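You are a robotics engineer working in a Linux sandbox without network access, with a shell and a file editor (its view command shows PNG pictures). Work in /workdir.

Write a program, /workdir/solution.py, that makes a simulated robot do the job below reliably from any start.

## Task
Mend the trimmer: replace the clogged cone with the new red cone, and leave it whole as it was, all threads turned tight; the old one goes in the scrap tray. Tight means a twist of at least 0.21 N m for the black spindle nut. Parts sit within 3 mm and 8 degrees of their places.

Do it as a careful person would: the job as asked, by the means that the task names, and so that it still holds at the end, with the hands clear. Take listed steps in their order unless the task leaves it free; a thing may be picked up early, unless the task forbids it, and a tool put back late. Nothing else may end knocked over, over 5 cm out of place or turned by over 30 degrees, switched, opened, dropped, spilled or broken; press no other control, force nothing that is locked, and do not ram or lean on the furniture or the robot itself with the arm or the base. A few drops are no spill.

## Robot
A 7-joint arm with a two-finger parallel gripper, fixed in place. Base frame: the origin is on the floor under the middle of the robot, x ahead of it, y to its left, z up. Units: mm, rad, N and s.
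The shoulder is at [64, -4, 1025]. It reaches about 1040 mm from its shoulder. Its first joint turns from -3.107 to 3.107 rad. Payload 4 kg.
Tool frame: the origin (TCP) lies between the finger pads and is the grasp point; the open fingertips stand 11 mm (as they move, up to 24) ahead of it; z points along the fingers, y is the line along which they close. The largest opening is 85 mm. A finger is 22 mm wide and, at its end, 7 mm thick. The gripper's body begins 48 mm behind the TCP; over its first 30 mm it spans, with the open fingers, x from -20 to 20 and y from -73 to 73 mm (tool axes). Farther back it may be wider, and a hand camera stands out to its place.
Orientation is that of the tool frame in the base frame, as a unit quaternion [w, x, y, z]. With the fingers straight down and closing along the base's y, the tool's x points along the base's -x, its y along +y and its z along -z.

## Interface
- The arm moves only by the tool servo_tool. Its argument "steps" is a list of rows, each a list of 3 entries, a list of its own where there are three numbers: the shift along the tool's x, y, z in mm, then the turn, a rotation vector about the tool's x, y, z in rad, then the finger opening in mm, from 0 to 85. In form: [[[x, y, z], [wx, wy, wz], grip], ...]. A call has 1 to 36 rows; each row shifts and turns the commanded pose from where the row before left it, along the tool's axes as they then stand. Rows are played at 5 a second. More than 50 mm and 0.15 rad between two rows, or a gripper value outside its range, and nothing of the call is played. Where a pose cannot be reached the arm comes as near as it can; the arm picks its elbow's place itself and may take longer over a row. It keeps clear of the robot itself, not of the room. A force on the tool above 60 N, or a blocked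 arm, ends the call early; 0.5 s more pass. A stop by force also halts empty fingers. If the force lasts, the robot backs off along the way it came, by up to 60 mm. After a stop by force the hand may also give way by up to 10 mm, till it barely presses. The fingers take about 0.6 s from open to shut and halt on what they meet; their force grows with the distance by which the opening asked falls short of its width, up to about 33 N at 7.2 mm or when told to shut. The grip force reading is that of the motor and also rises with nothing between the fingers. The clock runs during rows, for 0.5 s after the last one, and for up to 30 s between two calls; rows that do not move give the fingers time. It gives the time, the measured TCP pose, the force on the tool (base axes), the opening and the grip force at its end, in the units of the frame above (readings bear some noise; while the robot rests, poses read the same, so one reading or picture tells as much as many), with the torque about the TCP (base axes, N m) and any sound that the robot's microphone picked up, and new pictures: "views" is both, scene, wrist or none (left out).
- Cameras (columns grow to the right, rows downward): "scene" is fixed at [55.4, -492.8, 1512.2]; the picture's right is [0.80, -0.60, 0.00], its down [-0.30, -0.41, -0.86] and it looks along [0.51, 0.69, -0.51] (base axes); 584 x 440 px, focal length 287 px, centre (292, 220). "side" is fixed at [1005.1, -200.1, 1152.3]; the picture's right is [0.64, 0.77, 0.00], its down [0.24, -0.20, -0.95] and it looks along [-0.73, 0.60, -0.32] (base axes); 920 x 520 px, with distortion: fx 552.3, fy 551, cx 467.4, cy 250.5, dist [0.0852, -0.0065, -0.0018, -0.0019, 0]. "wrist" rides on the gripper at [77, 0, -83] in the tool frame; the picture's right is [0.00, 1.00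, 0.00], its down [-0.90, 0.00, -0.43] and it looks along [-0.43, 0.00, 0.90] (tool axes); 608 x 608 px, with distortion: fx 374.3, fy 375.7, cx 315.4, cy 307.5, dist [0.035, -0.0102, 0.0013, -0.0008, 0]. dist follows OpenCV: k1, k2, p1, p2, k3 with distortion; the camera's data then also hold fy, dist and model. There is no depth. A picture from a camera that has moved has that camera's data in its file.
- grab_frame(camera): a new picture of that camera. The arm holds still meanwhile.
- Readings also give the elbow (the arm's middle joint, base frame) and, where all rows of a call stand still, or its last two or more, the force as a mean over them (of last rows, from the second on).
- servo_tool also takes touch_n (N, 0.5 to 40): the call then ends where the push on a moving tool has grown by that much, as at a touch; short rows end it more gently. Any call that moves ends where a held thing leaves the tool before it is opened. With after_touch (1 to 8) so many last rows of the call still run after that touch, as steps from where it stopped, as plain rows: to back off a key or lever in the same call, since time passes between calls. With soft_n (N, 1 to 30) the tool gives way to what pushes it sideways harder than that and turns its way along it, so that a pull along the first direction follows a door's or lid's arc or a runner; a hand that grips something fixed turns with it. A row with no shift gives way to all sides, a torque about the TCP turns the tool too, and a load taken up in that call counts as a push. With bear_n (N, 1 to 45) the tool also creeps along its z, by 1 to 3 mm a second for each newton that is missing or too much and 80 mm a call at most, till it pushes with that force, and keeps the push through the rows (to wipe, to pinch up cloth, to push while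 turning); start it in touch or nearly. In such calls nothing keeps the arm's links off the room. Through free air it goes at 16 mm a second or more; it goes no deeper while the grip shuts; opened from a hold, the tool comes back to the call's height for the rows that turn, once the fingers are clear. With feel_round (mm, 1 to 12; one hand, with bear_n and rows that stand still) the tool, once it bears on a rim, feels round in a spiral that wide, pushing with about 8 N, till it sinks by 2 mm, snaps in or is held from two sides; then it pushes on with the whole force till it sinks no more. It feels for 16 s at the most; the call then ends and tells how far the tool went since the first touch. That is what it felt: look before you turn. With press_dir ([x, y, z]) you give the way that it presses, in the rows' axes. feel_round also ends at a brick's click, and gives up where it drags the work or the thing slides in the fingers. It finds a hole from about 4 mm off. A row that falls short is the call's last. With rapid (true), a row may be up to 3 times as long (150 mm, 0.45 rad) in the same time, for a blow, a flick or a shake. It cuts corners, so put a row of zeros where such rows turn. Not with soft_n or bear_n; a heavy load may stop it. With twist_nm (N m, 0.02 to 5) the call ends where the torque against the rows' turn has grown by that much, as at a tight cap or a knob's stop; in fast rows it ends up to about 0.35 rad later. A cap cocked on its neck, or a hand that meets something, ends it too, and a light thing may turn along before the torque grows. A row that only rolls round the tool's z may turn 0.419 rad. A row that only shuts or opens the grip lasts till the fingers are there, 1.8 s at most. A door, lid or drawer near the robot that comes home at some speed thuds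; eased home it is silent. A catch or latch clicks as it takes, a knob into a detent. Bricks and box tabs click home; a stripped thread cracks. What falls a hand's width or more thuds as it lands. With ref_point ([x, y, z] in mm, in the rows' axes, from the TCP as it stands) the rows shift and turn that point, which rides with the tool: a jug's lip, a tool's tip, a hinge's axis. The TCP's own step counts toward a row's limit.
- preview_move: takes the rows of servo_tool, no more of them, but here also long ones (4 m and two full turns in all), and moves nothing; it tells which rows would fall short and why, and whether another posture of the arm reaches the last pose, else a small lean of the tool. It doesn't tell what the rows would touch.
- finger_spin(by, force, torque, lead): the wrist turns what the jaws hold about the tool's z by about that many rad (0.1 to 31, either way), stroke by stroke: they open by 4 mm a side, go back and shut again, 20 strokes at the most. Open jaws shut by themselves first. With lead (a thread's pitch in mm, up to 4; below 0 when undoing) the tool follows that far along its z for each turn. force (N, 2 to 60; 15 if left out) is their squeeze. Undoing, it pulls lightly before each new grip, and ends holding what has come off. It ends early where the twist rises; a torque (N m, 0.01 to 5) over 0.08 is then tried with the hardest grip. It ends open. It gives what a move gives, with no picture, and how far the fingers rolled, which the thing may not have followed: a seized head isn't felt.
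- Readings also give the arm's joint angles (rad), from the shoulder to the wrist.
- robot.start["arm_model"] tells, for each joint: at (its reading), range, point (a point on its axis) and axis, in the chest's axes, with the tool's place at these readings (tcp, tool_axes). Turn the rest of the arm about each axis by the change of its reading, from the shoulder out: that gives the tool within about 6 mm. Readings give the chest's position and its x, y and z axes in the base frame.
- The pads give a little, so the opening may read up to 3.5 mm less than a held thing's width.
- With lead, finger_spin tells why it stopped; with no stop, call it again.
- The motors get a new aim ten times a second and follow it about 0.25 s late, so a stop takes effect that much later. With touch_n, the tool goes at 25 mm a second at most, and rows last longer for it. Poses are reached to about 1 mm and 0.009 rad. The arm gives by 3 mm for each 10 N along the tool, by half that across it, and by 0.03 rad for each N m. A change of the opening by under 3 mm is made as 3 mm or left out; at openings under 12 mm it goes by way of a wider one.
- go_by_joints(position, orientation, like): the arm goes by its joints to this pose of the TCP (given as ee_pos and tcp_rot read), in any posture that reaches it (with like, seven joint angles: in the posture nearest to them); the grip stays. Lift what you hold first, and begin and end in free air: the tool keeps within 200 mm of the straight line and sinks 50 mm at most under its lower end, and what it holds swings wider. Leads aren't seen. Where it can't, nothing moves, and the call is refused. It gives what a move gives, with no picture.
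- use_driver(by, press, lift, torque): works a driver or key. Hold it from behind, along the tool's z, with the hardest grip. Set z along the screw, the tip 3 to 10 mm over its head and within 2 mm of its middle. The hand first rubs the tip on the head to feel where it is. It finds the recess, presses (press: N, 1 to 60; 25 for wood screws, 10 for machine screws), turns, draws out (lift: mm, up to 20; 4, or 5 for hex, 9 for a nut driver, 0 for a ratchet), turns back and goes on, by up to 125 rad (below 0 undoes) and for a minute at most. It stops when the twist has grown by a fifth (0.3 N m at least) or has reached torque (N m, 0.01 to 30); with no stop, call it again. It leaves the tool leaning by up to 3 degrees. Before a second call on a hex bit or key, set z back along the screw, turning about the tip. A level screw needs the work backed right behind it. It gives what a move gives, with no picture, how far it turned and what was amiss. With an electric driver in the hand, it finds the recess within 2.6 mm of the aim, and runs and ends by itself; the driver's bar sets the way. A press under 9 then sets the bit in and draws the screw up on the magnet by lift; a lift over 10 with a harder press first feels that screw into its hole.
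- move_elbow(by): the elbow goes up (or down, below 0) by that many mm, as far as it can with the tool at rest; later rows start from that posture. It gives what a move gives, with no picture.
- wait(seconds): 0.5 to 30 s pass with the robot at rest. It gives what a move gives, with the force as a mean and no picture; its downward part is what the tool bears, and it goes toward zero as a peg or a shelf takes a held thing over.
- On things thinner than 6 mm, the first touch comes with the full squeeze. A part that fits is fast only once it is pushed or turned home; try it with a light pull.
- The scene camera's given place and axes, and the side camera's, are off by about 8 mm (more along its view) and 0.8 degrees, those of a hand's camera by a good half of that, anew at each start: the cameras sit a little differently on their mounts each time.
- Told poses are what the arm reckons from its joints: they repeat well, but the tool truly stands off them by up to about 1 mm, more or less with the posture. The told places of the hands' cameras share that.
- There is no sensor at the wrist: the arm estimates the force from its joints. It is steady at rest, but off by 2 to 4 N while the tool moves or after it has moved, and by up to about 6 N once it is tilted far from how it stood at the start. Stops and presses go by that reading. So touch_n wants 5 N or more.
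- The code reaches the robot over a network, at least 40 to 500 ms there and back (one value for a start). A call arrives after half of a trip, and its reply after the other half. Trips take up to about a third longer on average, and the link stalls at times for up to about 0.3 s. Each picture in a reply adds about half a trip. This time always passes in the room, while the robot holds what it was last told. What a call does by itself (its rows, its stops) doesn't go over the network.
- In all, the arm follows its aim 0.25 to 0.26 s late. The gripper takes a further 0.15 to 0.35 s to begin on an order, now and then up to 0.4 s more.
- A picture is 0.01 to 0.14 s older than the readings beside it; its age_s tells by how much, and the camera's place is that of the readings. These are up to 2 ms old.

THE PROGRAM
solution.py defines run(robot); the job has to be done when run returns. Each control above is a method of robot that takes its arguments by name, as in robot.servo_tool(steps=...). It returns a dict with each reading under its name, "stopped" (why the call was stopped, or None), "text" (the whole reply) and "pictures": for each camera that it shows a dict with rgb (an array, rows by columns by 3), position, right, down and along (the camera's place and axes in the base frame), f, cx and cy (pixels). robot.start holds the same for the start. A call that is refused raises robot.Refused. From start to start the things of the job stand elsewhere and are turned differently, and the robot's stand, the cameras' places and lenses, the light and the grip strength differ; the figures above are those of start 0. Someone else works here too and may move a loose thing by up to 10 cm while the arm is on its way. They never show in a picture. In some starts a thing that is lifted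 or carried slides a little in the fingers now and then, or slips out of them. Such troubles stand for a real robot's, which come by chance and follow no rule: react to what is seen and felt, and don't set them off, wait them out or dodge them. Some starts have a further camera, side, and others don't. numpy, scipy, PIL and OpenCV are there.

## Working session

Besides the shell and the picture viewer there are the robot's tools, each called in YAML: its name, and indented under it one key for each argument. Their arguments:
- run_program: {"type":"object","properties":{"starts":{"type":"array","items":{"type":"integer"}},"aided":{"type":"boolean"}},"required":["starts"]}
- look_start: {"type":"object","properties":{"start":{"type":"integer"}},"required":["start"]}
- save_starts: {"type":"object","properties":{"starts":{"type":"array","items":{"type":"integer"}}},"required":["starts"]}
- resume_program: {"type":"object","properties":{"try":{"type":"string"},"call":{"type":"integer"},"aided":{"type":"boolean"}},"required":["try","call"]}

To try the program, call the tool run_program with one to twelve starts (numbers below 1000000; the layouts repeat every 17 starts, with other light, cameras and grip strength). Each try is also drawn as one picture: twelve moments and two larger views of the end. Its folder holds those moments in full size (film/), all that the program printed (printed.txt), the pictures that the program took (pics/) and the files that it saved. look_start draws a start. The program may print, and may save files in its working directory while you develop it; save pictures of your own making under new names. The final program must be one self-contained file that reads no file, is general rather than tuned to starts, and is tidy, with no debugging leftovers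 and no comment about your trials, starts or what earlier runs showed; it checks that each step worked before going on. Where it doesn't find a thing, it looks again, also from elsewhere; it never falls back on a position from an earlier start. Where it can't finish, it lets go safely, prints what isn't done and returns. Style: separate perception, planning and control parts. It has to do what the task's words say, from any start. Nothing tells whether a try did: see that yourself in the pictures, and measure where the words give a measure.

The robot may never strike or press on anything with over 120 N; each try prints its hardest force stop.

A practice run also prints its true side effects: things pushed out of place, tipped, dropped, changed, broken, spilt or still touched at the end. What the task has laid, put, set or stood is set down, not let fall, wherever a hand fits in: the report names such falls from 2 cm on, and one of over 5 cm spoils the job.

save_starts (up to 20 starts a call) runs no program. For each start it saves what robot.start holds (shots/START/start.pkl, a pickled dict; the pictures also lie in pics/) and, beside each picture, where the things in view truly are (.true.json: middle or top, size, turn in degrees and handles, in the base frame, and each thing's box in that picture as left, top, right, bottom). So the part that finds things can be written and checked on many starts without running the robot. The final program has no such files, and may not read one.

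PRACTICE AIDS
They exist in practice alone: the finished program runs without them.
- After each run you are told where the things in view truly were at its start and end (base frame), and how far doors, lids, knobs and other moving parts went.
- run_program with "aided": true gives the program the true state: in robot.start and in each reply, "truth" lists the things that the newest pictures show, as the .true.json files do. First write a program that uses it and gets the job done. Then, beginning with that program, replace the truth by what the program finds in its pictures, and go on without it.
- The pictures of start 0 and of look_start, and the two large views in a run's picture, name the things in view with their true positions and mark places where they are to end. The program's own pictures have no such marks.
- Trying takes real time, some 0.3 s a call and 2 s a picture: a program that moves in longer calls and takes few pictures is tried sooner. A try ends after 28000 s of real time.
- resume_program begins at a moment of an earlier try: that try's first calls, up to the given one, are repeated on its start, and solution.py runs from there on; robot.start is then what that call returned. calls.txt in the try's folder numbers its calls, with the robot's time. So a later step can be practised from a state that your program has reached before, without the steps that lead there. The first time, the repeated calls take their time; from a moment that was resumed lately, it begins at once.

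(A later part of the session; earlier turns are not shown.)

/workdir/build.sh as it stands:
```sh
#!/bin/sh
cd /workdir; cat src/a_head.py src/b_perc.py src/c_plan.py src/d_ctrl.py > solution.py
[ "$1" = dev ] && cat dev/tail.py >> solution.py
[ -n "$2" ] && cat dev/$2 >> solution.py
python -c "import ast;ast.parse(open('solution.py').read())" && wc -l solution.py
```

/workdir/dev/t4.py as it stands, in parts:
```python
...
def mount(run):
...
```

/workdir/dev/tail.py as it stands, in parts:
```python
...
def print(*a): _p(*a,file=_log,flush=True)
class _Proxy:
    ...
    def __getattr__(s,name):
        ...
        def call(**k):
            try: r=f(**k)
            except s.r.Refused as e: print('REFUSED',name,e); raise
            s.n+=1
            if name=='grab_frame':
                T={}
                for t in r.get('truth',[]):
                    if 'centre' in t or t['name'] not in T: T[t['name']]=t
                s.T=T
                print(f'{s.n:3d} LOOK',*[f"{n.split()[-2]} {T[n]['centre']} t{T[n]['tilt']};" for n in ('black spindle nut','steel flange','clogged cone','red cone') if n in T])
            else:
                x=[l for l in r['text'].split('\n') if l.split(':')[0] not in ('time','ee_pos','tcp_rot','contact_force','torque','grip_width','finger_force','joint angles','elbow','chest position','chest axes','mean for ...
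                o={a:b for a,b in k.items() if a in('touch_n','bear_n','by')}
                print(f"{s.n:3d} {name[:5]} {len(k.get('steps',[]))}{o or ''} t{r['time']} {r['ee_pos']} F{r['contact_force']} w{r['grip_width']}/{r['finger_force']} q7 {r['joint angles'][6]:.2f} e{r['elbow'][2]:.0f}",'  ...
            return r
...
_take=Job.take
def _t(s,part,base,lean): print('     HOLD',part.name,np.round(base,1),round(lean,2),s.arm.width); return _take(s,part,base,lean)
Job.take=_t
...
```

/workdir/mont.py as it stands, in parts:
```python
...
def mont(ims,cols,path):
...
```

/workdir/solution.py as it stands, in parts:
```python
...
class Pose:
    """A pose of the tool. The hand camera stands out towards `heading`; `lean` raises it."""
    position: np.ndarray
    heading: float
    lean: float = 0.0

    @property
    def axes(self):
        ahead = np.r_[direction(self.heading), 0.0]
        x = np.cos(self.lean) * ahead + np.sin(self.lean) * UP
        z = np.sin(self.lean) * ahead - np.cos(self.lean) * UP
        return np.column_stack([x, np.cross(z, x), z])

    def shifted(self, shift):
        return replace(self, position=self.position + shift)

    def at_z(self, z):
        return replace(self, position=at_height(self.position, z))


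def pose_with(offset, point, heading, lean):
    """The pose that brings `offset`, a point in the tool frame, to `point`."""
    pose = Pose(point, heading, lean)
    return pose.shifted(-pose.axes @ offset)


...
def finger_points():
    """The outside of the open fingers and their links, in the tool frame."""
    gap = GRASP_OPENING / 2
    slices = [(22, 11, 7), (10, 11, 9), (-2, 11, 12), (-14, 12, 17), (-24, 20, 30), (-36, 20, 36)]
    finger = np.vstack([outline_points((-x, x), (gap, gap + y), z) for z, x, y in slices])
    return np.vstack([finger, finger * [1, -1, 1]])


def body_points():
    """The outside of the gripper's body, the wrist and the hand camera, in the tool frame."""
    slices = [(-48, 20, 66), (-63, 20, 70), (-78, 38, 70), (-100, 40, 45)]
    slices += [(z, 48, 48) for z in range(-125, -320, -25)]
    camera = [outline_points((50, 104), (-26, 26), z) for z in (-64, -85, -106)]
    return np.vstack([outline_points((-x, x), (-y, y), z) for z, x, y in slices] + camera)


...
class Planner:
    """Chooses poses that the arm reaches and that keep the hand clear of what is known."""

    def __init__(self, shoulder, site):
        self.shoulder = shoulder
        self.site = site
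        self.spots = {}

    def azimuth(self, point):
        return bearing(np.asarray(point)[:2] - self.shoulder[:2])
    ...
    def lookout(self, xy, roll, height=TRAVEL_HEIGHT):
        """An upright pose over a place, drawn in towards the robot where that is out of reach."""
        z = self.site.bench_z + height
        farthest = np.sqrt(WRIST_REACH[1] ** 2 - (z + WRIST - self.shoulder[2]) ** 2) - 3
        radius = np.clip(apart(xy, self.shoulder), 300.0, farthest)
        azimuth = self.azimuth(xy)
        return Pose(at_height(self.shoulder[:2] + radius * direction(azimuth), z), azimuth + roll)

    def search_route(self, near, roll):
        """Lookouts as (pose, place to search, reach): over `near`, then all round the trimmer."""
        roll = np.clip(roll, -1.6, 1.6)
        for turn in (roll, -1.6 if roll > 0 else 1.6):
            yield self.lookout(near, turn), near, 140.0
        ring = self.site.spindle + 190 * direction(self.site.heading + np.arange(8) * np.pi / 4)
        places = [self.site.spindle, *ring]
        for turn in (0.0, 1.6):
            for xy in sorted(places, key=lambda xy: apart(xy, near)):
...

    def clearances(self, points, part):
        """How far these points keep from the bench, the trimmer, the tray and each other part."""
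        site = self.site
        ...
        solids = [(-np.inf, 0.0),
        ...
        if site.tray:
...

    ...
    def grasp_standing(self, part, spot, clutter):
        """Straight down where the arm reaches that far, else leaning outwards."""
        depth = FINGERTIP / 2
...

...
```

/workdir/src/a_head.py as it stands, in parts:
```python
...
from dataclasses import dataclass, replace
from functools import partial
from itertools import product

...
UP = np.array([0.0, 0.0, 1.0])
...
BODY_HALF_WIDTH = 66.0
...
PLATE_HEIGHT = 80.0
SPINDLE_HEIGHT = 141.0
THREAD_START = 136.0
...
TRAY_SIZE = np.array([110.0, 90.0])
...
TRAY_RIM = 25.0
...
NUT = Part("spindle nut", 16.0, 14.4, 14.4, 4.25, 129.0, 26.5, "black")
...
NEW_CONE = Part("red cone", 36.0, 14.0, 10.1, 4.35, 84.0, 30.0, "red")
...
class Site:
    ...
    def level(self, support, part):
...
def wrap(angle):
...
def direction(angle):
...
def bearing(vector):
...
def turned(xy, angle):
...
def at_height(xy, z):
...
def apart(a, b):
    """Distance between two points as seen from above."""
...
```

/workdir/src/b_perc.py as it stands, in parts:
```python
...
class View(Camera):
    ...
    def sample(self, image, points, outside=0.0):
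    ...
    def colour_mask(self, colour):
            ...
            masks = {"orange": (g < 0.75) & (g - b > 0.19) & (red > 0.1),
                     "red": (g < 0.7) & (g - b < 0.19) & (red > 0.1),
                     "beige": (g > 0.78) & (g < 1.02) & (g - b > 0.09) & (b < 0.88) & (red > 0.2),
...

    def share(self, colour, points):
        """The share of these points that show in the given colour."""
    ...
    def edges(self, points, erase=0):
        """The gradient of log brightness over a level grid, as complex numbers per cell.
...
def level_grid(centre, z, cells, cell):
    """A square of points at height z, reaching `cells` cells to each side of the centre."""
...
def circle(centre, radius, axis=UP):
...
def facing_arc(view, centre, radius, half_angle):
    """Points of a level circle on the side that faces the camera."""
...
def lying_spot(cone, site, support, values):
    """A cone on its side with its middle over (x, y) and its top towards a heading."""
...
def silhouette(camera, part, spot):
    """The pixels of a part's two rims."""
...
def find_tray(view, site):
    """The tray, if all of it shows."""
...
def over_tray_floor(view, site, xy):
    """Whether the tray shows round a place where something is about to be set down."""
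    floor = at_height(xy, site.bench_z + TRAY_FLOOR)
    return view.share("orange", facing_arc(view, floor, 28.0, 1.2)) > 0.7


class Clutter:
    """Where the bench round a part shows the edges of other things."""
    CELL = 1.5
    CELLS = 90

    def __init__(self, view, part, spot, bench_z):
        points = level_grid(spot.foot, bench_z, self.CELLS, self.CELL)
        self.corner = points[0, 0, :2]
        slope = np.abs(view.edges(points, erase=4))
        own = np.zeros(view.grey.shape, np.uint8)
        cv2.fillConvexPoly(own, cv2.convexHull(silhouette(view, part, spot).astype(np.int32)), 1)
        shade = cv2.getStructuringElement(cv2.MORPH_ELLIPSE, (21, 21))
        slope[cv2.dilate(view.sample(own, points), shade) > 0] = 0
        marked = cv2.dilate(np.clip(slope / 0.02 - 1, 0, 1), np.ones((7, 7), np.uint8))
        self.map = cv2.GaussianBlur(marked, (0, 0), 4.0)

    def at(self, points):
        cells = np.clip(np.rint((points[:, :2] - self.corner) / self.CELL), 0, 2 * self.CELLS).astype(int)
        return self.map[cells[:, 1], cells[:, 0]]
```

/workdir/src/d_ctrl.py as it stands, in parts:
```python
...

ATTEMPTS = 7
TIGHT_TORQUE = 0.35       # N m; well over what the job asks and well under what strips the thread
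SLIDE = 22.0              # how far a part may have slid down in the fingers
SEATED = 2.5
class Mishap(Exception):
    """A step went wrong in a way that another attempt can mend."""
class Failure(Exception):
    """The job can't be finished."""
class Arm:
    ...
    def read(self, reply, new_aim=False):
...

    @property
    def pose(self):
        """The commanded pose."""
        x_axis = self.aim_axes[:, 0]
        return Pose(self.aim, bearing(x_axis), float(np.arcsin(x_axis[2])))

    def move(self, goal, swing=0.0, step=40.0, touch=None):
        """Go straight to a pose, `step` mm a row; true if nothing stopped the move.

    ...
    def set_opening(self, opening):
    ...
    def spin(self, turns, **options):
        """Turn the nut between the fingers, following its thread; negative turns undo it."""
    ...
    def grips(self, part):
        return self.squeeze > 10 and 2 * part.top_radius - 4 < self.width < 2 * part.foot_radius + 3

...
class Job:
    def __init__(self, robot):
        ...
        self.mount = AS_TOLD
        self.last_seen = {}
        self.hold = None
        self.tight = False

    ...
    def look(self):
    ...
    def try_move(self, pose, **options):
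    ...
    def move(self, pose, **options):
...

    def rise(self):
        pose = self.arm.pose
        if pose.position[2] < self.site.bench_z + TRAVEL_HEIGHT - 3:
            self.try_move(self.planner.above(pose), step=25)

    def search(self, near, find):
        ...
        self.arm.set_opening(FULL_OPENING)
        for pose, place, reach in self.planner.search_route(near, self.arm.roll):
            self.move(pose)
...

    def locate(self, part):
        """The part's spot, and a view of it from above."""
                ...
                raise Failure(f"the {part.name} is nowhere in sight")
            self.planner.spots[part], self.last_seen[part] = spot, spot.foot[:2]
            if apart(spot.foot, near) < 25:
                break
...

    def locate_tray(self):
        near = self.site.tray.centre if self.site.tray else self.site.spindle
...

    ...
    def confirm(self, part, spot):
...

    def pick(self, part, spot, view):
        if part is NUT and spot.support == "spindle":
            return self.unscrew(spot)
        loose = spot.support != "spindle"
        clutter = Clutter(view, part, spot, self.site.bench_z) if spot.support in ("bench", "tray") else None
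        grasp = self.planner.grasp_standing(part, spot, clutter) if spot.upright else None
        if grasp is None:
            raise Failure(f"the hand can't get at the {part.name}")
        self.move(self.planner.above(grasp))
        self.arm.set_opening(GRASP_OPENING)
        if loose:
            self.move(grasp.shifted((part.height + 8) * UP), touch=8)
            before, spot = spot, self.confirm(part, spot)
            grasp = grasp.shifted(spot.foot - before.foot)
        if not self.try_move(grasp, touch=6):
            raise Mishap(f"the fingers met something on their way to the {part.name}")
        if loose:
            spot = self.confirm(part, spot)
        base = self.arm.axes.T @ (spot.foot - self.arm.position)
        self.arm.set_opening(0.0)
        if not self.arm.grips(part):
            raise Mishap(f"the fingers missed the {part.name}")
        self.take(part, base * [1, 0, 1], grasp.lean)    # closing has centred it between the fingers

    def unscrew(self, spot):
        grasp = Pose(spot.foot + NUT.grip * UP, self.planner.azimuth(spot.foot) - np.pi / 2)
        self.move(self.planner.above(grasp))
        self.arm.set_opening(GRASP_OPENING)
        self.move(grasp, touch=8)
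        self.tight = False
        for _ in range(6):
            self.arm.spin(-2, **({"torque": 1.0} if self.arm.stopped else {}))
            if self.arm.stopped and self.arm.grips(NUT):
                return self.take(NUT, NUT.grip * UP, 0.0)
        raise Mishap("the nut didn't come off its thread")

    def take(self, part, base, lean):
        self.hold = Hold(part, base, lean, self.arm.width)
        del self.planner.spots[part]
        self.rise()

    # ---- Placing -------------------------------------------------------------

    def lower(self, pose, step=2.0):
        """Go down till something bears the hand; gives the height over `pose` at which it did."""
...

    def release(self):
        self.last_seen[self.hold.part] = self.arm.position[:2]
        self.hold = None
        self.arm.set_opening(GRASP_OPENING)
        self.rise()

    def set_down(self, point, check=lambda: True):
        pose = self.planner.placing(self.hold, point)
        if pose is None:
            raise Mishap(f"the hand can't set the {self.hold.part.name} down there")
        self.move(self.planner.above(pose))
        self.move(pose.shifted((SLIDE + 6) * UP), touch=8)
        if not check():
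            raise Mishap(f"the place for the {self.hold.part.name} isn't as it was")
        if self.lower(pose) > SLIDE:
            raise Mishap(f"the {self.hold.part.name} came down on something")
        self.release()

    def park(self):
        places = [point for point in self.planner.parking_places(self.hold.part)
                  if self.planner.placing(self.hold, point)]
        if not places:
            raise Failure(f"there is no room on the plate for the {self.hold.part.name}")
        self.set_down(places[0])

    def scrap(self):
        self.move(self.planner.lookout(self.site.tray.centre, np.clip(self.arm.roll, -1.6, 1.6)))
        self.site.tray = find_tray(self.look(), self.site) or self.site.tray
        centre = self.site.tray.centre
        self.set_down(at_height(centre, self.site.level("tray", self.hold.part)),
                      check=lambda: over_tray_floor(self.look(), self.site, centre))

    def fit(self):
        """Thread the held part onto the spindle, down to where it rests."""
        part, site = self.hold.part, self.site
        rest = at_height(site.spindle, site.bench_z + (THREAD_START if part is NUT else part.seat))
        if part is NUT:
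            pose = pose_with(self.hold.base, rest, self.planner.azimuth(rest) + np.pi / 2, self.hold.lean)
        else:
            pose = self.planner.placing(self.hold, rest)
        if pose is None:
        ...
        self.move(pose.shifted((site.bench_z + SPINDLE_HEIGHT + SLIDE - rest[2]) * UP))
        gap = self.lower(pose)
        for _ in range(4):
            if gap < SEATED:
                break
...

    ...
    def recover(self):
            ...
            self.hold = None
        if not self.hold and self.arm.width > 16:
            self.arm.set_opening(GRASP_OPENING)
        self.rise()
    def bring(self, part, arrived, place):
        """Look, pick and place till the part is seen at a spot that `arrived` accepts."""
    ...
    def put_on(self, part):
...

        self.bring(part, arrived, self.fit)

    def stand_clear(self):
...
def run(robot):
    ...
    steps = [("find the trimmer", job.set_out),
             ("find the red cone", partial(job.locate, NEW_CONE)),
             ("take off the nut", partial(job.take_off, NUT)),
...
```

View /workdir/start0/pics/000_scene.png

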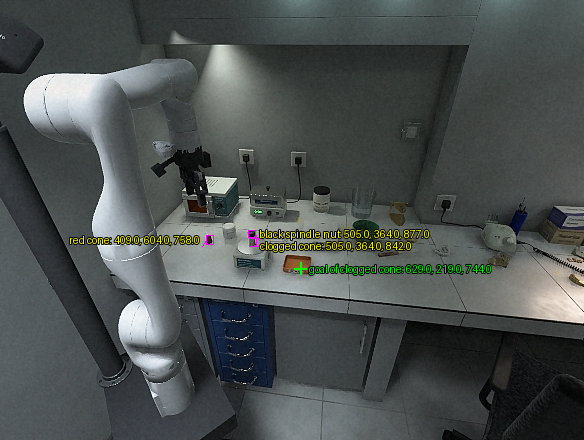

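View /workdir/start0/pics/000_side.png

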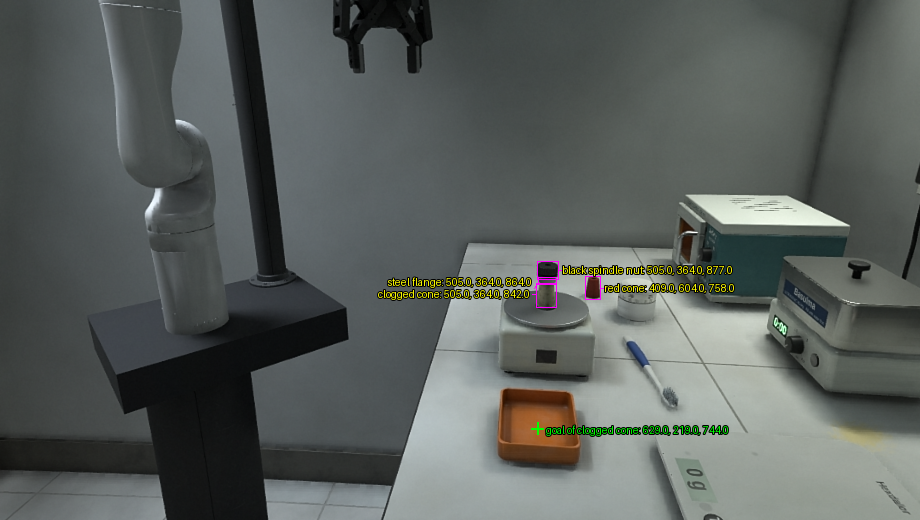

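```bash
cd /workdir && ls runs/012_start58/pics/*wrist.png runs/012_start51/pics/*wrist.png runs/012_start55/pics/*wrist.png | awk -F/ '{printf "%s/%s ", substr($2,10), substr($4,1,3)}'; python - <<'E'
import cv2,glob
from mont import mont
f=lambda r:sorted(glob.glob(f'runs/012_start{r}/pics/*wrist.png'))
a=f(58)
ims=[cv2.imread(p) for p in (a[-1],f(51)[-1],f(55)[-1])]
mont(ims,3,'/tmp/m.png')
E
```

```text
51/000 51/004 51/006 51/009 51/011 51/014 51/016 51/018 51/021 51/023 51/025 51/034 51/039 51/042 51/062 51/064 51/079 51/081 51/083 51/091 51/094 51/101 51/103 51/107 51/110 51/116 51/118 55/000 55/004 55/007 55/009 55/011 55/014 55/017 55/019 55/022 55/024 55/027 55/036 55/041 55/044 55/064 55/066 55/081 55/083 55/085 55/093 55/097 55/103 55/105 55/110 55/112 55/118 58/000 58/004 58/007 58/009 58/012 58/014 58/017 58/019 58/022 58/024 58/027 58/036 58/041 58/043 58/065 58/068 58/082 58/084 58/087 58/094 58/098 58/101 58/104 58/108 58/111 58/114 58/117 58/121 58/124 58/127 58/131 58/134 58/137 
```

View /tmp/m.png

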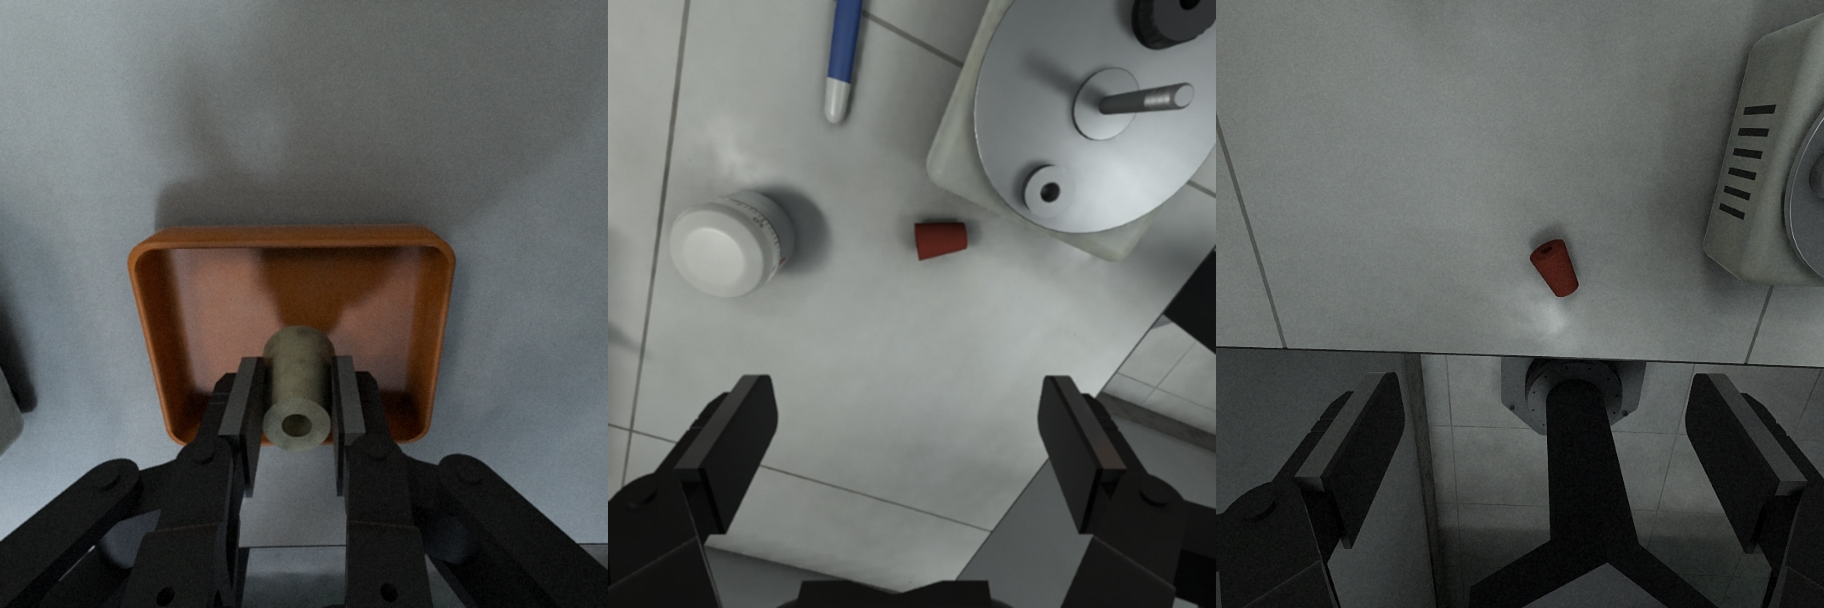

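```bash
cd /workdir && cp -r src src_v1 && python - <<'E'
def sub(p,pairs):
    s=open(p).read()
    for a,b in pairs:
        assert s.count(a)==1,(p,a,s.count(a))
        s=s.replace(a,b)
    open(p,'w').write(s)

sub('src/a_head.py',[
('''    @property
    def upright(self):
        return self.axis[2] > 0.9
''','''    @property
    def upright(self):
        return self.axis[2] > 0.9

    def middle(self, part):
        return self.foot + self.axis * part.height / 2
'''),
])

sub('src/b_perc.py',[
('''                     "red": (g < 0.7)''','''                     "warm": (g < 0.87) & (b < 0.85),
                     "red": (g < 0.7)'''),
('''    return view.share("orange", facing_arc(view, floor, 28.0, 1.2)) > 0.7''',
 '''    return view.share("warm", facing_arc(view, floor, 28.0, 1.2)) > 0.6'''),
])
s=open('src/b_perc.py').read()
s=s[:s.index('class Clutter:')]+'''class Clutter:
    """Where the bench round a place shows the edges of things, or doesn't show at all."""
    CELL = 1.5
    CELLS = 100

    def __init__(self, view, place, bench_z, ignored=None):
        """`ignored` holds the pixels of a thing that doesn't count, such as the one to be picked."""
        points = level_grid(place, bench_z, self.CELLS, self.CELL)
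        self.place = at_height(place, bench_z)
        slope = np.abs(view.edges(points, erase=4))
        slope[np.isnan(view.sample(view.grey, points, np.nan))] = 1
        if ignored is not None:
            own = np.zeros(view.grey.shape, np.uint8)
            cv2.fillConvexPoly(own, cv2.convexHull(ignored.astype(np.int32)), 1)
            shade = cv2.getStructuringElement(cv2.MORPH_ELLIPSE, (21, 21))
            slope[cv2.dilate(view.sample(own, points), shade) > 0] = 0
        marked = cv2.dilate(np.clip(slope / 0.02 - 1, 0, 1), np.ones((7, 7), np.uint8))
        self.map = cv2.GaussianBlur(marked, (0, 0), 4.0)

    def at(self, points):
        cells = np.rint((points[:, :2] - self.place[:2]) / self.CELL).astype(int)
        columns, rows = np.clip(cells + self.CELLS, 0, 2 * self.CELLS).T
        return self.map[rows, columns]

    def crowding(self, point):
        """How much lies round a point, or between it and the place, as the bench's edge might."""
        around = np.vstack([circle(point, radius) for radius in (10, 25, 40, 55)])
        between = np.linspace(self.place, point, int(apart(self.place, point) / 3) + 1)
        return float(4 * self.at(around).mean() + self.at(between).sum() / 5)


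'''
open('src/b_perc.py','w').write(s)
E
cat > src/c_plan.py <<'E'
# =============================================================================
# Planning
# =============================================================================

FINGERTIP = 24.0          # ahead of the TCP, with the fingers nearly shut
FINGER_HALF_WIDTH = 11.0
WRIST = 309.5             # behind the TCP
WRIST_REACH = (270.0, 728.0)
MAX_ROLL = 2.3
STRONG_LEAN = 0.8
MAX_LEAN = 1.4
FULL_OPENING = 85.0
GRASP_OPENING = 46.0
WIDE_OPENING = 56.0       # takes a lying cone whichever way it is turned
TRAVEL_HEIGHT = 200.0     # of the TCP; a held part then clears the spindle
PARKING_RADIUS = 42.0
HEADINGS = np.linspace(-np.pi, np.pi, 72, endpoint=False)


@dataclass(frozen=True, eq=False)
class Pose:
    """A pose of the tool. The hand camera stands out towards `heading`; `lean` raises it."""
    position: np.ndarray
    heading: float
    lean: float = 0.0

    @property
    def axes(self):
        (cos, sin), (level, raised) = direction(self.heading), direction(self.lean)
        return np.array([[level * cos, sin, raised * cos],
                         [level * sin, -cos, raised * sin],
                         [raised, 0.0, -level]])

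    def shifted(self, shift):
        return replace(self, position=self.position + shift)

    def at_z(self, z):
        return replace(self, position=at_height(self.position, z))


def pose_with(offset, point, heading, lean):
    """The pose that brings `offset`, a point in the tool frame, to `point`."""
    pose = Pose(point, heading, lean)
    return pose.shifted(-pose.axes @ offset)


def fingers_at(point, heading, lean):
    """The pose with the middle of the pads over `point` and their lowest corner level with it."""
    depth = FINGERTIP / 2
    rise = depth * np.cos(lean) + FINGER_HALF_WIDTH * abs(np.sin(lean))
    return pose_with(depth * UP, point + rise * UP, heading, lean)


class Carry(Enum):
    """What a grasp is good for."""
    STANDING = auto()    # the part stands and stays so
    RIGHTING = auto()    # it lies, and a turn of the wrist stands it up
    LYING = auto()       # it lies and stays so


@dataclass(frozen=True, eq=False)
class Grasp:
    pose: Pose
    carry: Carry = Carry.STANDING

    @property
    def opening(self):
        return WIDE_OPENING if self.carry is Carry.LYING else GRASP_OPENING


@dataclass(frozen=True, eq=False)
class Hold:
    """A part in the hand. Its axis and the point that it will rest on are in the tool frame."""
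    part: Part
    grasp: Grasp
    base: np.ndarray
    axis: np.ndarray

    @property
    def lean(self):
        """The lean of the tool at which the part rests."""
        if self.grasp.carry is Carry.LYING:
            return self.grasp.pose.lean
        return float(np.arctan2(self.axis[0], -self.axis[2]))


def outline_points(x_range, y_range, z):
    xs, ys = (np.linspace(low, high, int((high - low) / 8) + 2) for low, high in (x_range, y_range))
    return np.array([(x, y, z) for x, y in [*product(xs, y_range), *product(x_range, ys)]], float)


@cache
def finger_points(opening):
    """The outside of the open fingers and their links, in the tool frame."""
    gap = opening / 2
    slices = [(22, 11, 7), (10, 11, 9), (-2, 11, 12), (-14, 12, 17), (-24, 20, 30), (-36, 20, 36)]
    finger = np.vstack([outline_points((-x, x), (gap, gap + y), z) for z, x, y in slices])
    return np.vstack([finger, finger * [1, -1, 1]])


@cache
def body_points():
    """The outside of the gripper's body, the wrist and the hand camera, in the tool frame."""
    slices = [(-48, 20, 66), (-63, 20, 70), (-78, 38, 70), (-100, 40, 45)]
    slices += [(z, 48, 48) for z in range(-125, -320, -25)]
    camera = [outline_points((50, 104), (-26, 26), z) for z in (-64, -85, -106)]
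    return np.vstack([outline_points((-x, x), (-y, y), z) for z, x, y in slices] + camera)


def cheapest(options, limit=np.inf):
    """Of (cost, option) pairs, the option with the least cost, or None if none is under the limit."""
    cost, option = min(options, key=lambda pair: pair[0], default=(np.inf, None))
    return option if cost < limit else None


class Planner:
    """Chooses poses that the arm reaches and that keep the hand clear of what is known."""

    def __init__(self, shoulder, site):
        self.shoulder = shoulder
        self.site = site
        self.spots = {}
        self.blocked = []    # poses that the hand was stopped on its way to

    def azimuth(self, point):
        return bearing(np.asarray(point)[:2] - self.shoulder[:2])

    def roll(self, pose):
        return wrap(pose.heading - self.azimuth(pose.position))

    def reaches(self, pose):
        span = np.linalg.norm(pose.position - WRIST * pose.axes[:, 2] - self.shoulder)
        return WRIST_REACH[0] < span < WRIST_REACH[1]

    def above(self, pose):
        return pose.at_z(self.site.bench_z + TRAVEL_HEIGHT)

    def way_to(self, pose):
        """The poses at travel height that lead to a pose; a strong lean is taken on last."""
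        above = self.above(pose)
        return [replace(above, lean=0.0), above] if abs(pose.lean) > STRONG_LEAN else [above]

    def suits_arm(self, pose):
        """A strong lean has to go sideways: in the arm's own plane it would stretch the wrist out straight."""
        roll = abs(self.roll(pose))
        joints_free = roll < MAX_ROLL and (abs(pose.lean) <= STRONG_LEAN or 0.7 < roll < 1.7)
        return joints_free and abs(pose.lean) < MAX_LEAN and all(map(self.reaches, [pose, *self.way_to(pose)]))

    def lookout(self, xy, roll, height=TRAVEL_HEIGHT):
        """An upright pose over a place, drawn in towards the robot where that is out of reach."""
        z = self.site.bench_z + height
        farthest = np.sqrt(WRIST_REACH[1] ** 2 - (z + WRIST - self.shoulder[2]) ** 2) - 3
        radius = np.clip(apart(xy, self.shoulder), 300.0, farthest)
        azimuth = self.azimuth(xy)
        return Pose(at_height(self.shoulder[:2] + radius * direction(azimuth), z), azimuth + roll)

    def search_route(self, near, roll):
        """Lookouts as (pose, place to search, reach): over `near`, then all round the trimmer."""
        for turn in (roll, -1.6 if roll > 0 else 1.6):
            yield self.lookout(near, turn), near, 140.0
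        ring = self.site.spindle + 190 * direction(self.site.heading + np.arange(8) * np.pi / 4)
        places = [self.site.spindle, *ring]
        for turn in (0.0, 1.6):
            for xy in sorted(places, key=lambda xy: apart(xy, near)):
                yield self.lookout(xy, turn, TRAVEL_HEIGHT + 60), xy, 260.0

    def clearances(self, points, part):
        """How far these points keep from the bench, the trimmer, the tray and each other part."""
        site = self.site
        xy, height = points[:, :2], points[:, 2] - site.bench_z
        solids = [(-np.inf, 0.0),
                  (np.abs(turned(xy - site.spindle, -site.heading)).max(axis=1) - BODY_HALF_WIDTH, PLATE_HEIGHT),
                  (np.linalg.norm(xy - site.spindle, axis=1) - 4, SPINDLE_HEIGHT)]
        if site.tray:
            walls = (np.abs(turned(xy - site.tray.centre, -site.tray.heading)) - TRAY_SIZE / 2).max(axis=1)
            solids.append((np.abs(walls + 2) - 2, TRAY_RIM))
        for other, spot in self.spots.items():
            if other is not part:
                middle = spot.middle(other)
                radius = other.foot_radius if spot.upright else 0.6 * other.height
                solids.append((np.linalg.norm(xy - middle[:2], axis=1) - radius,
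                               middle[2] + other.height / 2 - site.bench_z))
        return np.array([np.maximum(aside, height - top).min() for aside, top in solids])

    def cost(self, pose, opening, part, floor, clutter=None):
        """How awkward it is to have the open hand at a pose; infinite where it can't be there."""
        if not self.suits_arm(pose):
            return np.inf
        fingers, body = (pose.position + points @ pose.axes.T for points in (finger_points(opening), body_points()))
        fingers[:, 2] = np.maximum(fingers[:, 2], floor + 12)    # they are meant to come near the floor
        hand = np.vstack([fingers, body])
        clearances = self.clearances(hand, part)
        if clearances.min() < 2:
            return np.inf
        cost = np.sum(np.maximum(20 - clearances, 0) ** 2) / 20 + 25 * abs(pose.lean) + 0.5 * abs(self.roll(pose))
        cost += 25 * sum(apart(pose.position, other.position) < 20 and np.cos(pose.heading - other.heading) ** 2 > 0.8
                         for other in self.blocked)
        low = hand[hand[:, 2] < self.site.bench_z + 65]
        if clutter and len(low):
            cost += 15 * clutter.at(low).max() + 30 * clutter.at(low).mean()
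        return cost

    def costed(self, grasp, part, spot, clutter, extra=0.0):
        floor = self.site.level(spot.support, part)
        return extra + self.cost(grasp.pose, grasp.opening, part, floor, clutter), grasp

    def standing_grasps(self, part, spot, clutter):
        """Straight down where the arm reaches that far, else leaning outwards."""
        point = spot.foot + (part.grip - FINGERTIP) * UP
        for lean, heading in product((0.0, 0.15, 0.3, 0.45, 0.6), HEADINGS):
            yield self.costed(Grasp(fingers_at(point, heading, lean)), part, spot, clutter)

    def righting_grasps(self, cone, spot, clutter):
        """Across a lying cone, with the camera over its top end; the lean saves that much of the turn."""
        point = at_height(spot.middle(cone), self.site.level(spot.support, cone) + 3)
        for lean in (0.0, -0.2, -0.4):
            grasp = Grasp(fingers_at(point, bearing(spot.axis), lean), Carry.RIGHTING)
            yield self.costed(grasp, cone, spot, clutter, extra=40 * (lean + 0.4))

    def lying_grasps(self, cone, spot, clutter):
        """Across a lying cone or by its ends; askew or off its middle where there is no room for that."""
        point = at_height(spot.middle(cone), self.site.level(spot.support, cone) + 3)
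        for lean, skew, offset in product((0.0, 0.2, -0.2, 0.4, -0.4, 0.6), HEADINGS[::2], (0, 5, -5)):
            heading = bearing(spot.axis) + skew
            pose = fingers_at(point + offset * np.r_[direction(heading), 0], heading, lean)
            extra = 15 * abs(np.sin(2 * skew)) + 3 * abs(np.sin(skew)) + abs(offset)
            yield self.costed(Grasp(pose, Carry.LYING), cone, spot, clutter, extra)

    def grasp(self, part, spot, clutter):
        if spot.upright:
            return cheapest(self.standing_grasps(part, spot, clutter))
        righting = cheapest(self.righting_grasps(part, spot, clutter), limit=45) if part is NEW_CONE else None
        return righting or cheapest(self.lying_grasps(part, spot, clutter))

    def placings(self, hold, point, tilts=(0.0,)):
        """Poses that rest the held part at a point; from one of the small `tilts` it rocks level by itself."""
        for tilt, heading in product(tilts, HEADINGS):
            pose = pose_with(hold.base, point, heading, hold.lean + tilt)
            yield 70 * abs(tilt) + self.cost(pose, hold.grasp.opening, hold.part, point[2]), pose

    def onto_spindle(self, hold, point):
        if hold.part is NUT:    # with room in the last joint for the first stroke
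            return pose_with(hold.base, point, self.azimuth(point) + np.pi / 2, hold.lean)
        return cheapest(self.placings(hold, point))

    def into_tray(self, hold):
        point = at_height(self.site.tray.centre, self.site.level("tray", hold.part))
        return cheapest(self.placings(hold, point, tilts=(0.0, 0.15, -0.15, 0.3)))

    def onto_plate(self, hold):
        """On a free place of the trimmer's plate, by choice to the arm's left or right."""
        sideways = self.azimuth(self.site.spindle) + np.pi / 2
        tilts = (0.0, -0.15, -0.3) if hold.grasp.carry is Carry.RIGHTING else (0.0,)
        others = [spot.middle(other) for other, spot in self.spots.items() if spot.support == "plate"]
        options = []
        for rank, eighths in enumerate((4, 0, 2, 1, 3, 5, 7, 6)):
            xy = self.site.spindle + PARKING_RADIUS * direction(sideways + eighths * np.pi / 4)
            if all(apart(xy, other) > 50 for other in others):
                point = at_height(xy, self.site.level("plate", hold.part))
                options += [(cost + 3 * rank, pose) for cost, pose in self.placings(hold, point, tilts)]
        return cheapest(options)

    def onto_bench(self, hold, clutter):
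        """Where to lay a cone down, and turned which way, so that it is easy to stand up."""
        cone, bench_z = hold.part, self.site.bench_z
        points = [point for point in level_grid(clutter.place, bench_z, 5, 20.0).reshape(-1, 3)
                  if apart(point, self.site.spindle) > 130 and self.reaches(self.above(Pose(point, 0.0)))]
        options = []
        for point, heading in product(sorted(points, key=clutter.crowding)[:8], HEADINGS[::3]):
            pose = pose_with(hold.base, point, heading, hold.lean)
            spot = lying_spot(cone, self.site, "bench", (*point[:2], bearing(pose.axes @ hold.axis)))
            next_cost = min(cost for cost, _ in self.righting_grasps(cone, spot, clutter))
            options.append((next_cost + 20 * clutter.crowding(point)
                            + self.cost(pose, hold.grasp.opening, cone, bench_z, clutter), pose))
        return cheapest(options)


E
python - <<'E'
def sub(p,pairs):
    s=open(p).read()
    for a,b in pairs:
        assert s.count(a)==1,(p,a,s.count(a))
        s=s.replace(a,b)
    open(p,'w').write(s)
sub('/workdir/src/a_head.py',[("from functools import partial\n","from enum import Enum, auto\nfrom functools import cache, partial\n")])
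p='/workdir/src/d_ctrl.py'
s=open(p).read()
a=s.index("    def pick(self, part, spot, view):"); b=s.index("    # ---- Placing ---")
s=s[:a]+'''    def pick(self, part, spot, view):
        if part is NUT and spot.support == "spindle":
            return self.unscrew(spot)
        loose = spot.support != "spindle"
        clutter = None
        if spot.support in ("bench", "tray"):
            clutter = Clutter(view, spot.foot, self.site.bench_z, ignored=silhouette(view, part, spot))
        grasp = self.planner.grasp(part, spot, clutter)
        if grasp is None:
            raise Failure(f"the hand can't get at the {part.name}")
        pose = grasp.pose
        self.go_over(pose)
        self.arm.set_opening(grasp.opening)
        if loose:
            self.descend(pose, part.height + 8, touch=8)
            before, spot = spot, self.confirm(part, spot)
            pose = pose.shifted(spot.middle(part) - before.middle(part))
        self.descend(pose, 0.0, touch=6)
        if loose and spot.upright:
            spot = self.confirm(part, spot)
        base = spot.foot
        if grasp.carry is Carry.LYING:
            base = at_height(spot.middle(part), self.site.level(spot.support, part))
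        base = self.arm.axes.T @ (base - self.arm.position) * [1, 0, 1]    # closing centres it between the fingers
        self.arm.set_opening(0.0)
        if not self.arm.grips(part):
            raise Mishap(f"the fingers missed the {part.name}")
        self.take(Hold(part, grasp, base, pose.axes.T @ spot.axis))

    def unscrew(self, spot):
        grasp = Grasp(Pose(spot.foot + NUT.grip * UP, self.planner.azimuth(spot.foot) - np.pi / 2))
        self.go_over(grasp.pose)
        self.arm.set_opening(grasp.opening)
        self.descend(grasp.pose, 0.0, touch=8)
        self.tight = False
        for _ in range(6):
            self.arm.spin(-2, **({"torque": 1.0} if self.arm.stopped else {}))
            if self.arm.stopped and self.arm.grips(NUT):
                return self.take(Hold(NUT, grasp, NUT.grip * UP, -UP))
        raise Mishap("the nut didn't come off its thread")

    def take(self, hold):
        self.hold = hold
        del self.planner.spots[hold.part]
        self.rise()

'''+s[b:]
a=s.index("    def release(self):"); b=s.index("        gap = self.lower(pose)\n        for _ in range(4):\n            if gap < SEATED")
s=s[:a]+'''    def release(self):
        hold, self.hold = self.hold, None
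        self.last_seen[hold.part] = self.arm.position[:2]
        self.arm.set_opening(hold.grasp.opening)
        self.rise()

    def set_down(self, pose, check=lambda: True):
        name = self.hold.part.name
        if pose is None:
            raise Failure(f"the hand finds no room to set the {name} down")
        self.go_over(pose)
        self.descend(pose, SLIDE + 6, touch=8)
        if not check():
            raise Mishap(f"the place for the {name} isn't as it was")
        if self.lower(pose) > SLIDE:
            self.planner.blocked.append(pose)
            raise Mishap(f"the {name} came down on something")
        self.release()

    def park(self):
        self.set_down(self.planner.onto_plate(self.hold))

    def scrap(self):
        self.site.tray = find_tray(self.look_at(self.site.tray.centre), self.site) or self.site.tray
        self.set_down(self.planner.into_tray(self.hold),
                      check=lambda: over_tray_floor(self.look(), self.site, self.site.tray.centre))

    def lay_aside(self):
        clutter = Clutter(self.look_at(self.spare_place), self.spare_place, self.site.bench_z)
        self.set_down(self.planner.onto_bench(self.hold, clutter))

    def fit(self):
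        """Thread the held part onto the spindle, down to where it rests."""
        part, site = self.hold.part, self.site
        rest = at_height(site.spindle, site.bench_z + (THREAD_START if part is NUT else part.seat))
        pose = self.planner.onto_spindle(self.hold, rest)
        if pose is None:
            raise Mishap(f"the hand can't bring the {part.name} over the spindle")
        self.go_over(pose)
        self.move(pose.shifted((site.bench_z + SPINDLE_HEIGHT + SLIDE - rest[2]) * UP))
'''+s[b:]
open(p,'w').write(s)
sub(p,[
("ATTEMPTS = 7","ATTEMPTS = 10"),
("2 * part.top_radius - 4 < self.width < 2 * part.foot_radius + 3","2 * part.top_radius - 4 < self.width < np.hypot(2 * part.foot_radius, part.height)"),
("        self.last_seen = {}\n","        self.last_seen = {}\n        self.spare_place = None\n"),
('''    def rise(self):
        pose = self.arm.pose
        if pose.position[2] < self.site.bench_z + TRAVEL_HEIGHT - 3:
            self.try_move(self.planner.above(pose), step=25)
''','''    def go_over(self, pose):
        for waypoint in self.planner.way_to(pose):
            self.move(waypoint)

    def descend(self, pose, height, touch):
        """Go down to `height` over a pose. Where something is in the way, later plans avoid that pose."""
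        goal = pose.shifted(height * UP)
        if not self.try_move(goal, touch=touch):
            self.planner.blocked.append(pose)
            raise Mishap("the hand met something on its way down")

    def rise(self):
        pose = self.arm.pose
        if pose.position[2] < self.site.bench_z + TRAVEL_HEIGHT - 3 or abs(pose.lean) > STRONG_LEAN:
            for waypoint in reversed(self.planner.way_to(pose)):
                self.try_move(waypoint, step=25)

    def easy_roll(self):
        return float(np.clip(self.arm.roll, -1.6, 1.6))

    def look_at(self, xy):
        self.move(self.planner.lookout(xy, self.easy_roll()))
        return self.look()
'''),
("self.planner.search_route(near, self.arm.roll)","self.planner.search_route(near, self.easy_roll())"),
("            self.planner.spots[part], self.last_seen[part] = spot, spot.foot[:2]\n            if apart(spot.foot, near) < 25:",
 "            self.planner.spots[part], self.last_seen[part] = spot, spot.middle(part)[:2]\n            if apart(self.last_seen[part], near) < 25:"),
('''    def locate_tray(self):''','''    def locate_spare(self):
        self.spare_place = self.locate(NEW_CONE)[0].foot[:2]

    def locate_tray(self):'''),
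("partial(job.locate, NEW_CONE)","job.locate_spare"),
('''        self.bring(part, arrived, self.fit)
''','''        def place():
            {Carry.STANDING: self.fit, Carry.RIGHTING: self.park, Carry.LYING: self.lay_aside}[self.hold.grasp.carry]()

        self.bring(part, arrived, place)
'''),
('''        if not self.hold and self.arm.width > 16:
            self.arm.set_opening(GRASP_OPENING)''','''        if not self.hold and 16 < self.arm.width < GRASP_OPENING - 3:
            self.arm.set_opening(GRASP_OPENING)'''),
])
sub('/workdir/dev/tail.py',[("def _t(s,part,base,lean): print('     HOLD',part.name,np.round(base,1),round(lean,2),s.arm.width); return _take(s,part,base,lean)",
"def _t(s,h): print('     HOLD',h.part.name,h.grasp.carry.name,np.round(h.base,1),round(h.grasp.pose.lean,2),round(h.lean,2),s.arm.width); return _take(s,h)"),
("q7 {r['joint angles'][6]:.2f}","q{np.round(r['joint angles'][2:],1).tolist()}")])
E
./build.sh dev; python -c "
import numpy as np
exec(open('/workdir/solution.py').read().split('# ---- dev logging')[0])
p=Pose(np.zeros(3),0.7,0.4); ahead=np.r_[direction(0.7),0]; x=np.cos(.4)*ahead+np.sin(.4)*UP; z=np.sin(.4)*ahead-np.cos(.4)*UP
print(np.abs(p.axes-np.column_stack([x,np.cross(z,x),z])).max())"; cat runs/012_start51/calls.txt | tail -25 | cut -c1-120
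```

```text
1290 solution.py
0.0
79 343.5 s servo_tool
80 344.8 s servo_tool
81 346.9 s servo_tool
82 348.3 s servo_tool
83 349.3 s servo_tool
84 349.4 s grab_frame
85 353.1 s servo_tool
86 353.3 s grab_frame
87 356.5 s servo_tool
88 357.9 s servo_tool
89 363.6 s servo_tool
90 363.7 s grab_frame
91 366.3 s servo_tool
92 366.4 s grab_frame
93 368.5 s servo_tool
94 370.5 s servo_tool
95 372.6 s servo_tool
96 374.4 s servo_tool
97 375.6 s servo_tool
98 375.7 s grab_frame
99 377.5 s servo_tool
100 377.7 s grab_frame
101 379.7 s servo_tool
102 381.2 s servo_tool
103 382.3 s servo_tool
```

```bash
cd /workdir && cat > dev/drop.py <<'E'

# ---- dev: forced drops of the red cone ----
ATTEMPTS=60
_fit=Job.fit; _drops=[0]; NDROPS=4
def _f(s):
    if s.hold.part is not NEW_CONE or _drops[0]>=NDROPS: return _fit(s)
    _drops[0]+=1
    rng=np.random.default_rng(int(abs(s.mount[3])*1e4)+_drops[0])
    f=rng.uniform(-0.3,0.85); home=s.spare_place; d=s.site.spindle-home; u=d/np.linalg.norm(d)
    p=s.planner.lookout(home+max(f,0)*d-30*u*(f>0),0.0); p=replace(p,lean=s.hold.lean)
    s.move(p)
    if f<0: s.move(p.shifted(f*300*UP))
    step=s.arm.aim_axes.T@(np.r_[25*u,0] if f>0 else 15*UP)
    s.arm.opening=46.0
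    s.arm.read(s.robot.servo_tool(steps=[[step.tolist(),[0,0,0],46.0]]*3),new_aim=True)
    print('     FORCED DROP',round(f,2))
    raise Mishap('forced drop')
Job.fit=_f
E
./build.sh dev drop.py
```

```text
1308 solution.py
```

run_program:
  starts: [51,55]
  aided: true

```text
start 51: the program ran to its end; ended at 2429 s after 1308 calls; force stops 0; side effects: none; picture: runs/013_start51/film.png
truly, at the start (base frame, mm): red cone middle [409.0, 604.0, 758.0], turned -16.0 degrees; steel flange middle [505.0, 364.0, 864.0], turned -45.0 degrees; black spindle nut middle [505.0, 364.0, 877.0], turned -45.0 degrees; clogged cone middle [505.0, 364.0, 842.0], turned -45.0 degrees; scrap tray top [629.0, 219.0, 744.0], turned -45.0 degrees; arch trimmer middle [505.0, 364.0, 811.0], turned -45.0 degrees; dial middle [509.0, 594.0, 788.0], turned to 0.0 degrees (shut 0.0, open 355.0); scrap tray middle [629.0, 219.0, 752.0], turned -45.0 degrees; cast brush middle [629.0, 446.0, 748.0], turned -37.0 degrees; kitchen timer middle [509.0, 594.0, 757.0], turned -45.0 degrees
truly, at the end (base frame, mm): red cone middle [427.0, 452.0, 758.0], turned -143.0 degrees; steel flange middle [478.0, 399.0, 824.0], turned -134.0 degrees; black spindle nut middle [532.0, 333.0, 828.0], turned 144.0 degrees; clogged cone middle [630.0, 222.0, 762.0], turned 45.0 degrees; scrap tray top [629.0, 219.0, 744.0], turned -45.0 degrees; arch trimmer middle [505.0, 364.0, 811.0], turned -45.0 degrees; dial middle [510.0, 596.0, 788.0], turned to 0.1 degrees (shut 0.0, open 355.0); cast brush middle [629.0, 446.0, 748.0], turned -37.0 degrees; kitchen timer middle [510.0, 596.0, 757.0], turned -45.0 degrees; scrap tray middle [629.0, 219.0, 752.0], turned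 -45.0 degrees; curing time dial middle [539.0, 751.0, 825.0], turned to 0.0 degrees (shut 0.0, open 270.0); bath time dial middle [748.0, 614.0, 775.0], turned to 0.0 degrees (shut 0.0, open 270.0); bath lid middle [785.0, 672.0, 880.0], turned -45.0 degrees; bath go key middle [783.0, 588.0, 775.0], slid to -0.0 (shut 0.0, open 2.0); start key middle [536.0, 764.0, 784.0], slid to -0.0 (shut 0.0, open 2.0); ultrasonic bath middle [785.0, 672.0, 805.0], turned -45.0 degrees
truly, parts that move: dial turns from 0 (shut) to 355 (open) degrees: 0 at the start, 0 to 0.1 on the way, 0.1 at the end; kitchen scale tare button slides from 0 (shut) to 2 (open) mm: -0 at the start, -0 to -0 on the way, -0 at the end; bath time dial turns from 0 (shut) to 270 (open) degrees: 0 at the start, 0 to 0 on the way, 0 at the end; curing time dial turns from 0 (shut) to 270 (open) degrees: 0 at the start, 0 to 0 on the way, 0 at the end; bath go key slides from 0 (shut) to 2 (open) mm: -0 at the start, -0 to -0 on the way, -0 at the end; top blue cabinet drawer slides from 0 (shut) to 315 (open) mm: 0 at the start, 0 to 0 on the way, 0 at the end; start key slides from 0 (shut) to 2 (open) mm: -0 at the start, -0 to -0 on the way, -0 at the end; curing box door turns from 0 (shut) to 115 (open) degrees: 0 at the start, 0 to 0 on the way, 0 at the end

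start 55: the program ran to its end; ended at 696 s after 233 calls; force stops 0; side effects: none; picture: runs/013_start55/film.png
truly, at the start (base frame, mm): red cone middle [372.0, 561.0, 758.0], turned -17.0 degrees; steel flange middle [541.0, 470.0, 864.0], turned -45.0 degrees; black spindle nut middle [541.0, 470.0, 877.0], turned -45.0 degrees; clogged cone middle [541.0, 470.0, 842.0], turned -45.0 degrees; scrap tray top [665.0, 325.0, 744.0], turned -45.0 degrees; arch trimmer middle [541.0, 470.0, 811.0], turned -45.0 degrees; scrap tray middle [665.0, 325.0, 752.0], turned -45.0 degrees
truly, at the end (base frame, mm): red cone middle [463.0, 507.0, 758.0], turned 112.0 degrees; steel flange middle [512.0, 501.0, 824.0], turned 35.0 degrees; black spindle nut middle [569.0, 441.0, 828.0], turned -47.0 degrees; clogged cone middle [663.0, 323.0, 762.0], turned -123.0 degrees; scrap tray top [665.0, 325.0, 744.0], turned -45.0 degrees; arch trimmer middle [541.0, 470.0, 811.0], turned -45.0 degrees; dial middle [544.0, 700.0, 788.0], turned to 0.0 degrees (shut 0.0, open 355.0); kitchen timer middle [544.0, 700.0, 757.0], turned -45.0 degrees; cast brush middle [665.0, 552.0, 748.0], turned -37.0 degrees; scrap tray middle [665.0, 325.0, 752.0], turned -45.0 degrees; curing time dial middle [574.0, 857.0, 825.0], turned to 0.0 degrees (shut 0.0, open 270.0); start key middle [572.0, 870.0, 784.0], slid to -0.0 (shut 0.0, open 2.0); bath time dial middle [784.0, 720.0, 775.0], turned to 0.0 degrees (shut 0.0, open 270.0)
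truly, parts that move: kitchen scale tare button slides from 0 (shut) to 2 (open) mm: -0 at the start, -0 to -0 on the way, -0 at the end; dial turns from 0 (shut) to 355 (open) degrees: 0 at the start, 0 to 0 on the way, 0 at the end; bath time dial turns from 0 (shut) to 270 (open) degrees: 0 at the start, 0 to 0 on the way, 0 at the end; bath go key slides from 0 (shut) to 2 (open) mm: -0 at the start, -0 to -0 on the way, -0 at the end; curing time dial turns from 0 (shut) to 270 (open) degrees: 0 at the start, 0 to 0 on the way, 0 at the end; top blue cabinet drawer slides from 0 (shut) to 315 (open) mm: 0 at the start, 0 to 0 on the way, 0 at the end; start key slides from 0 (shut) to 2 (open) mm: -0 at the start, -0 to -0 on the way, -0 at the end; curing box door turns from 0 (shut) to 115 (open) degrees: 0 at the start, 0 to 0 on the way, 0 at the end
```

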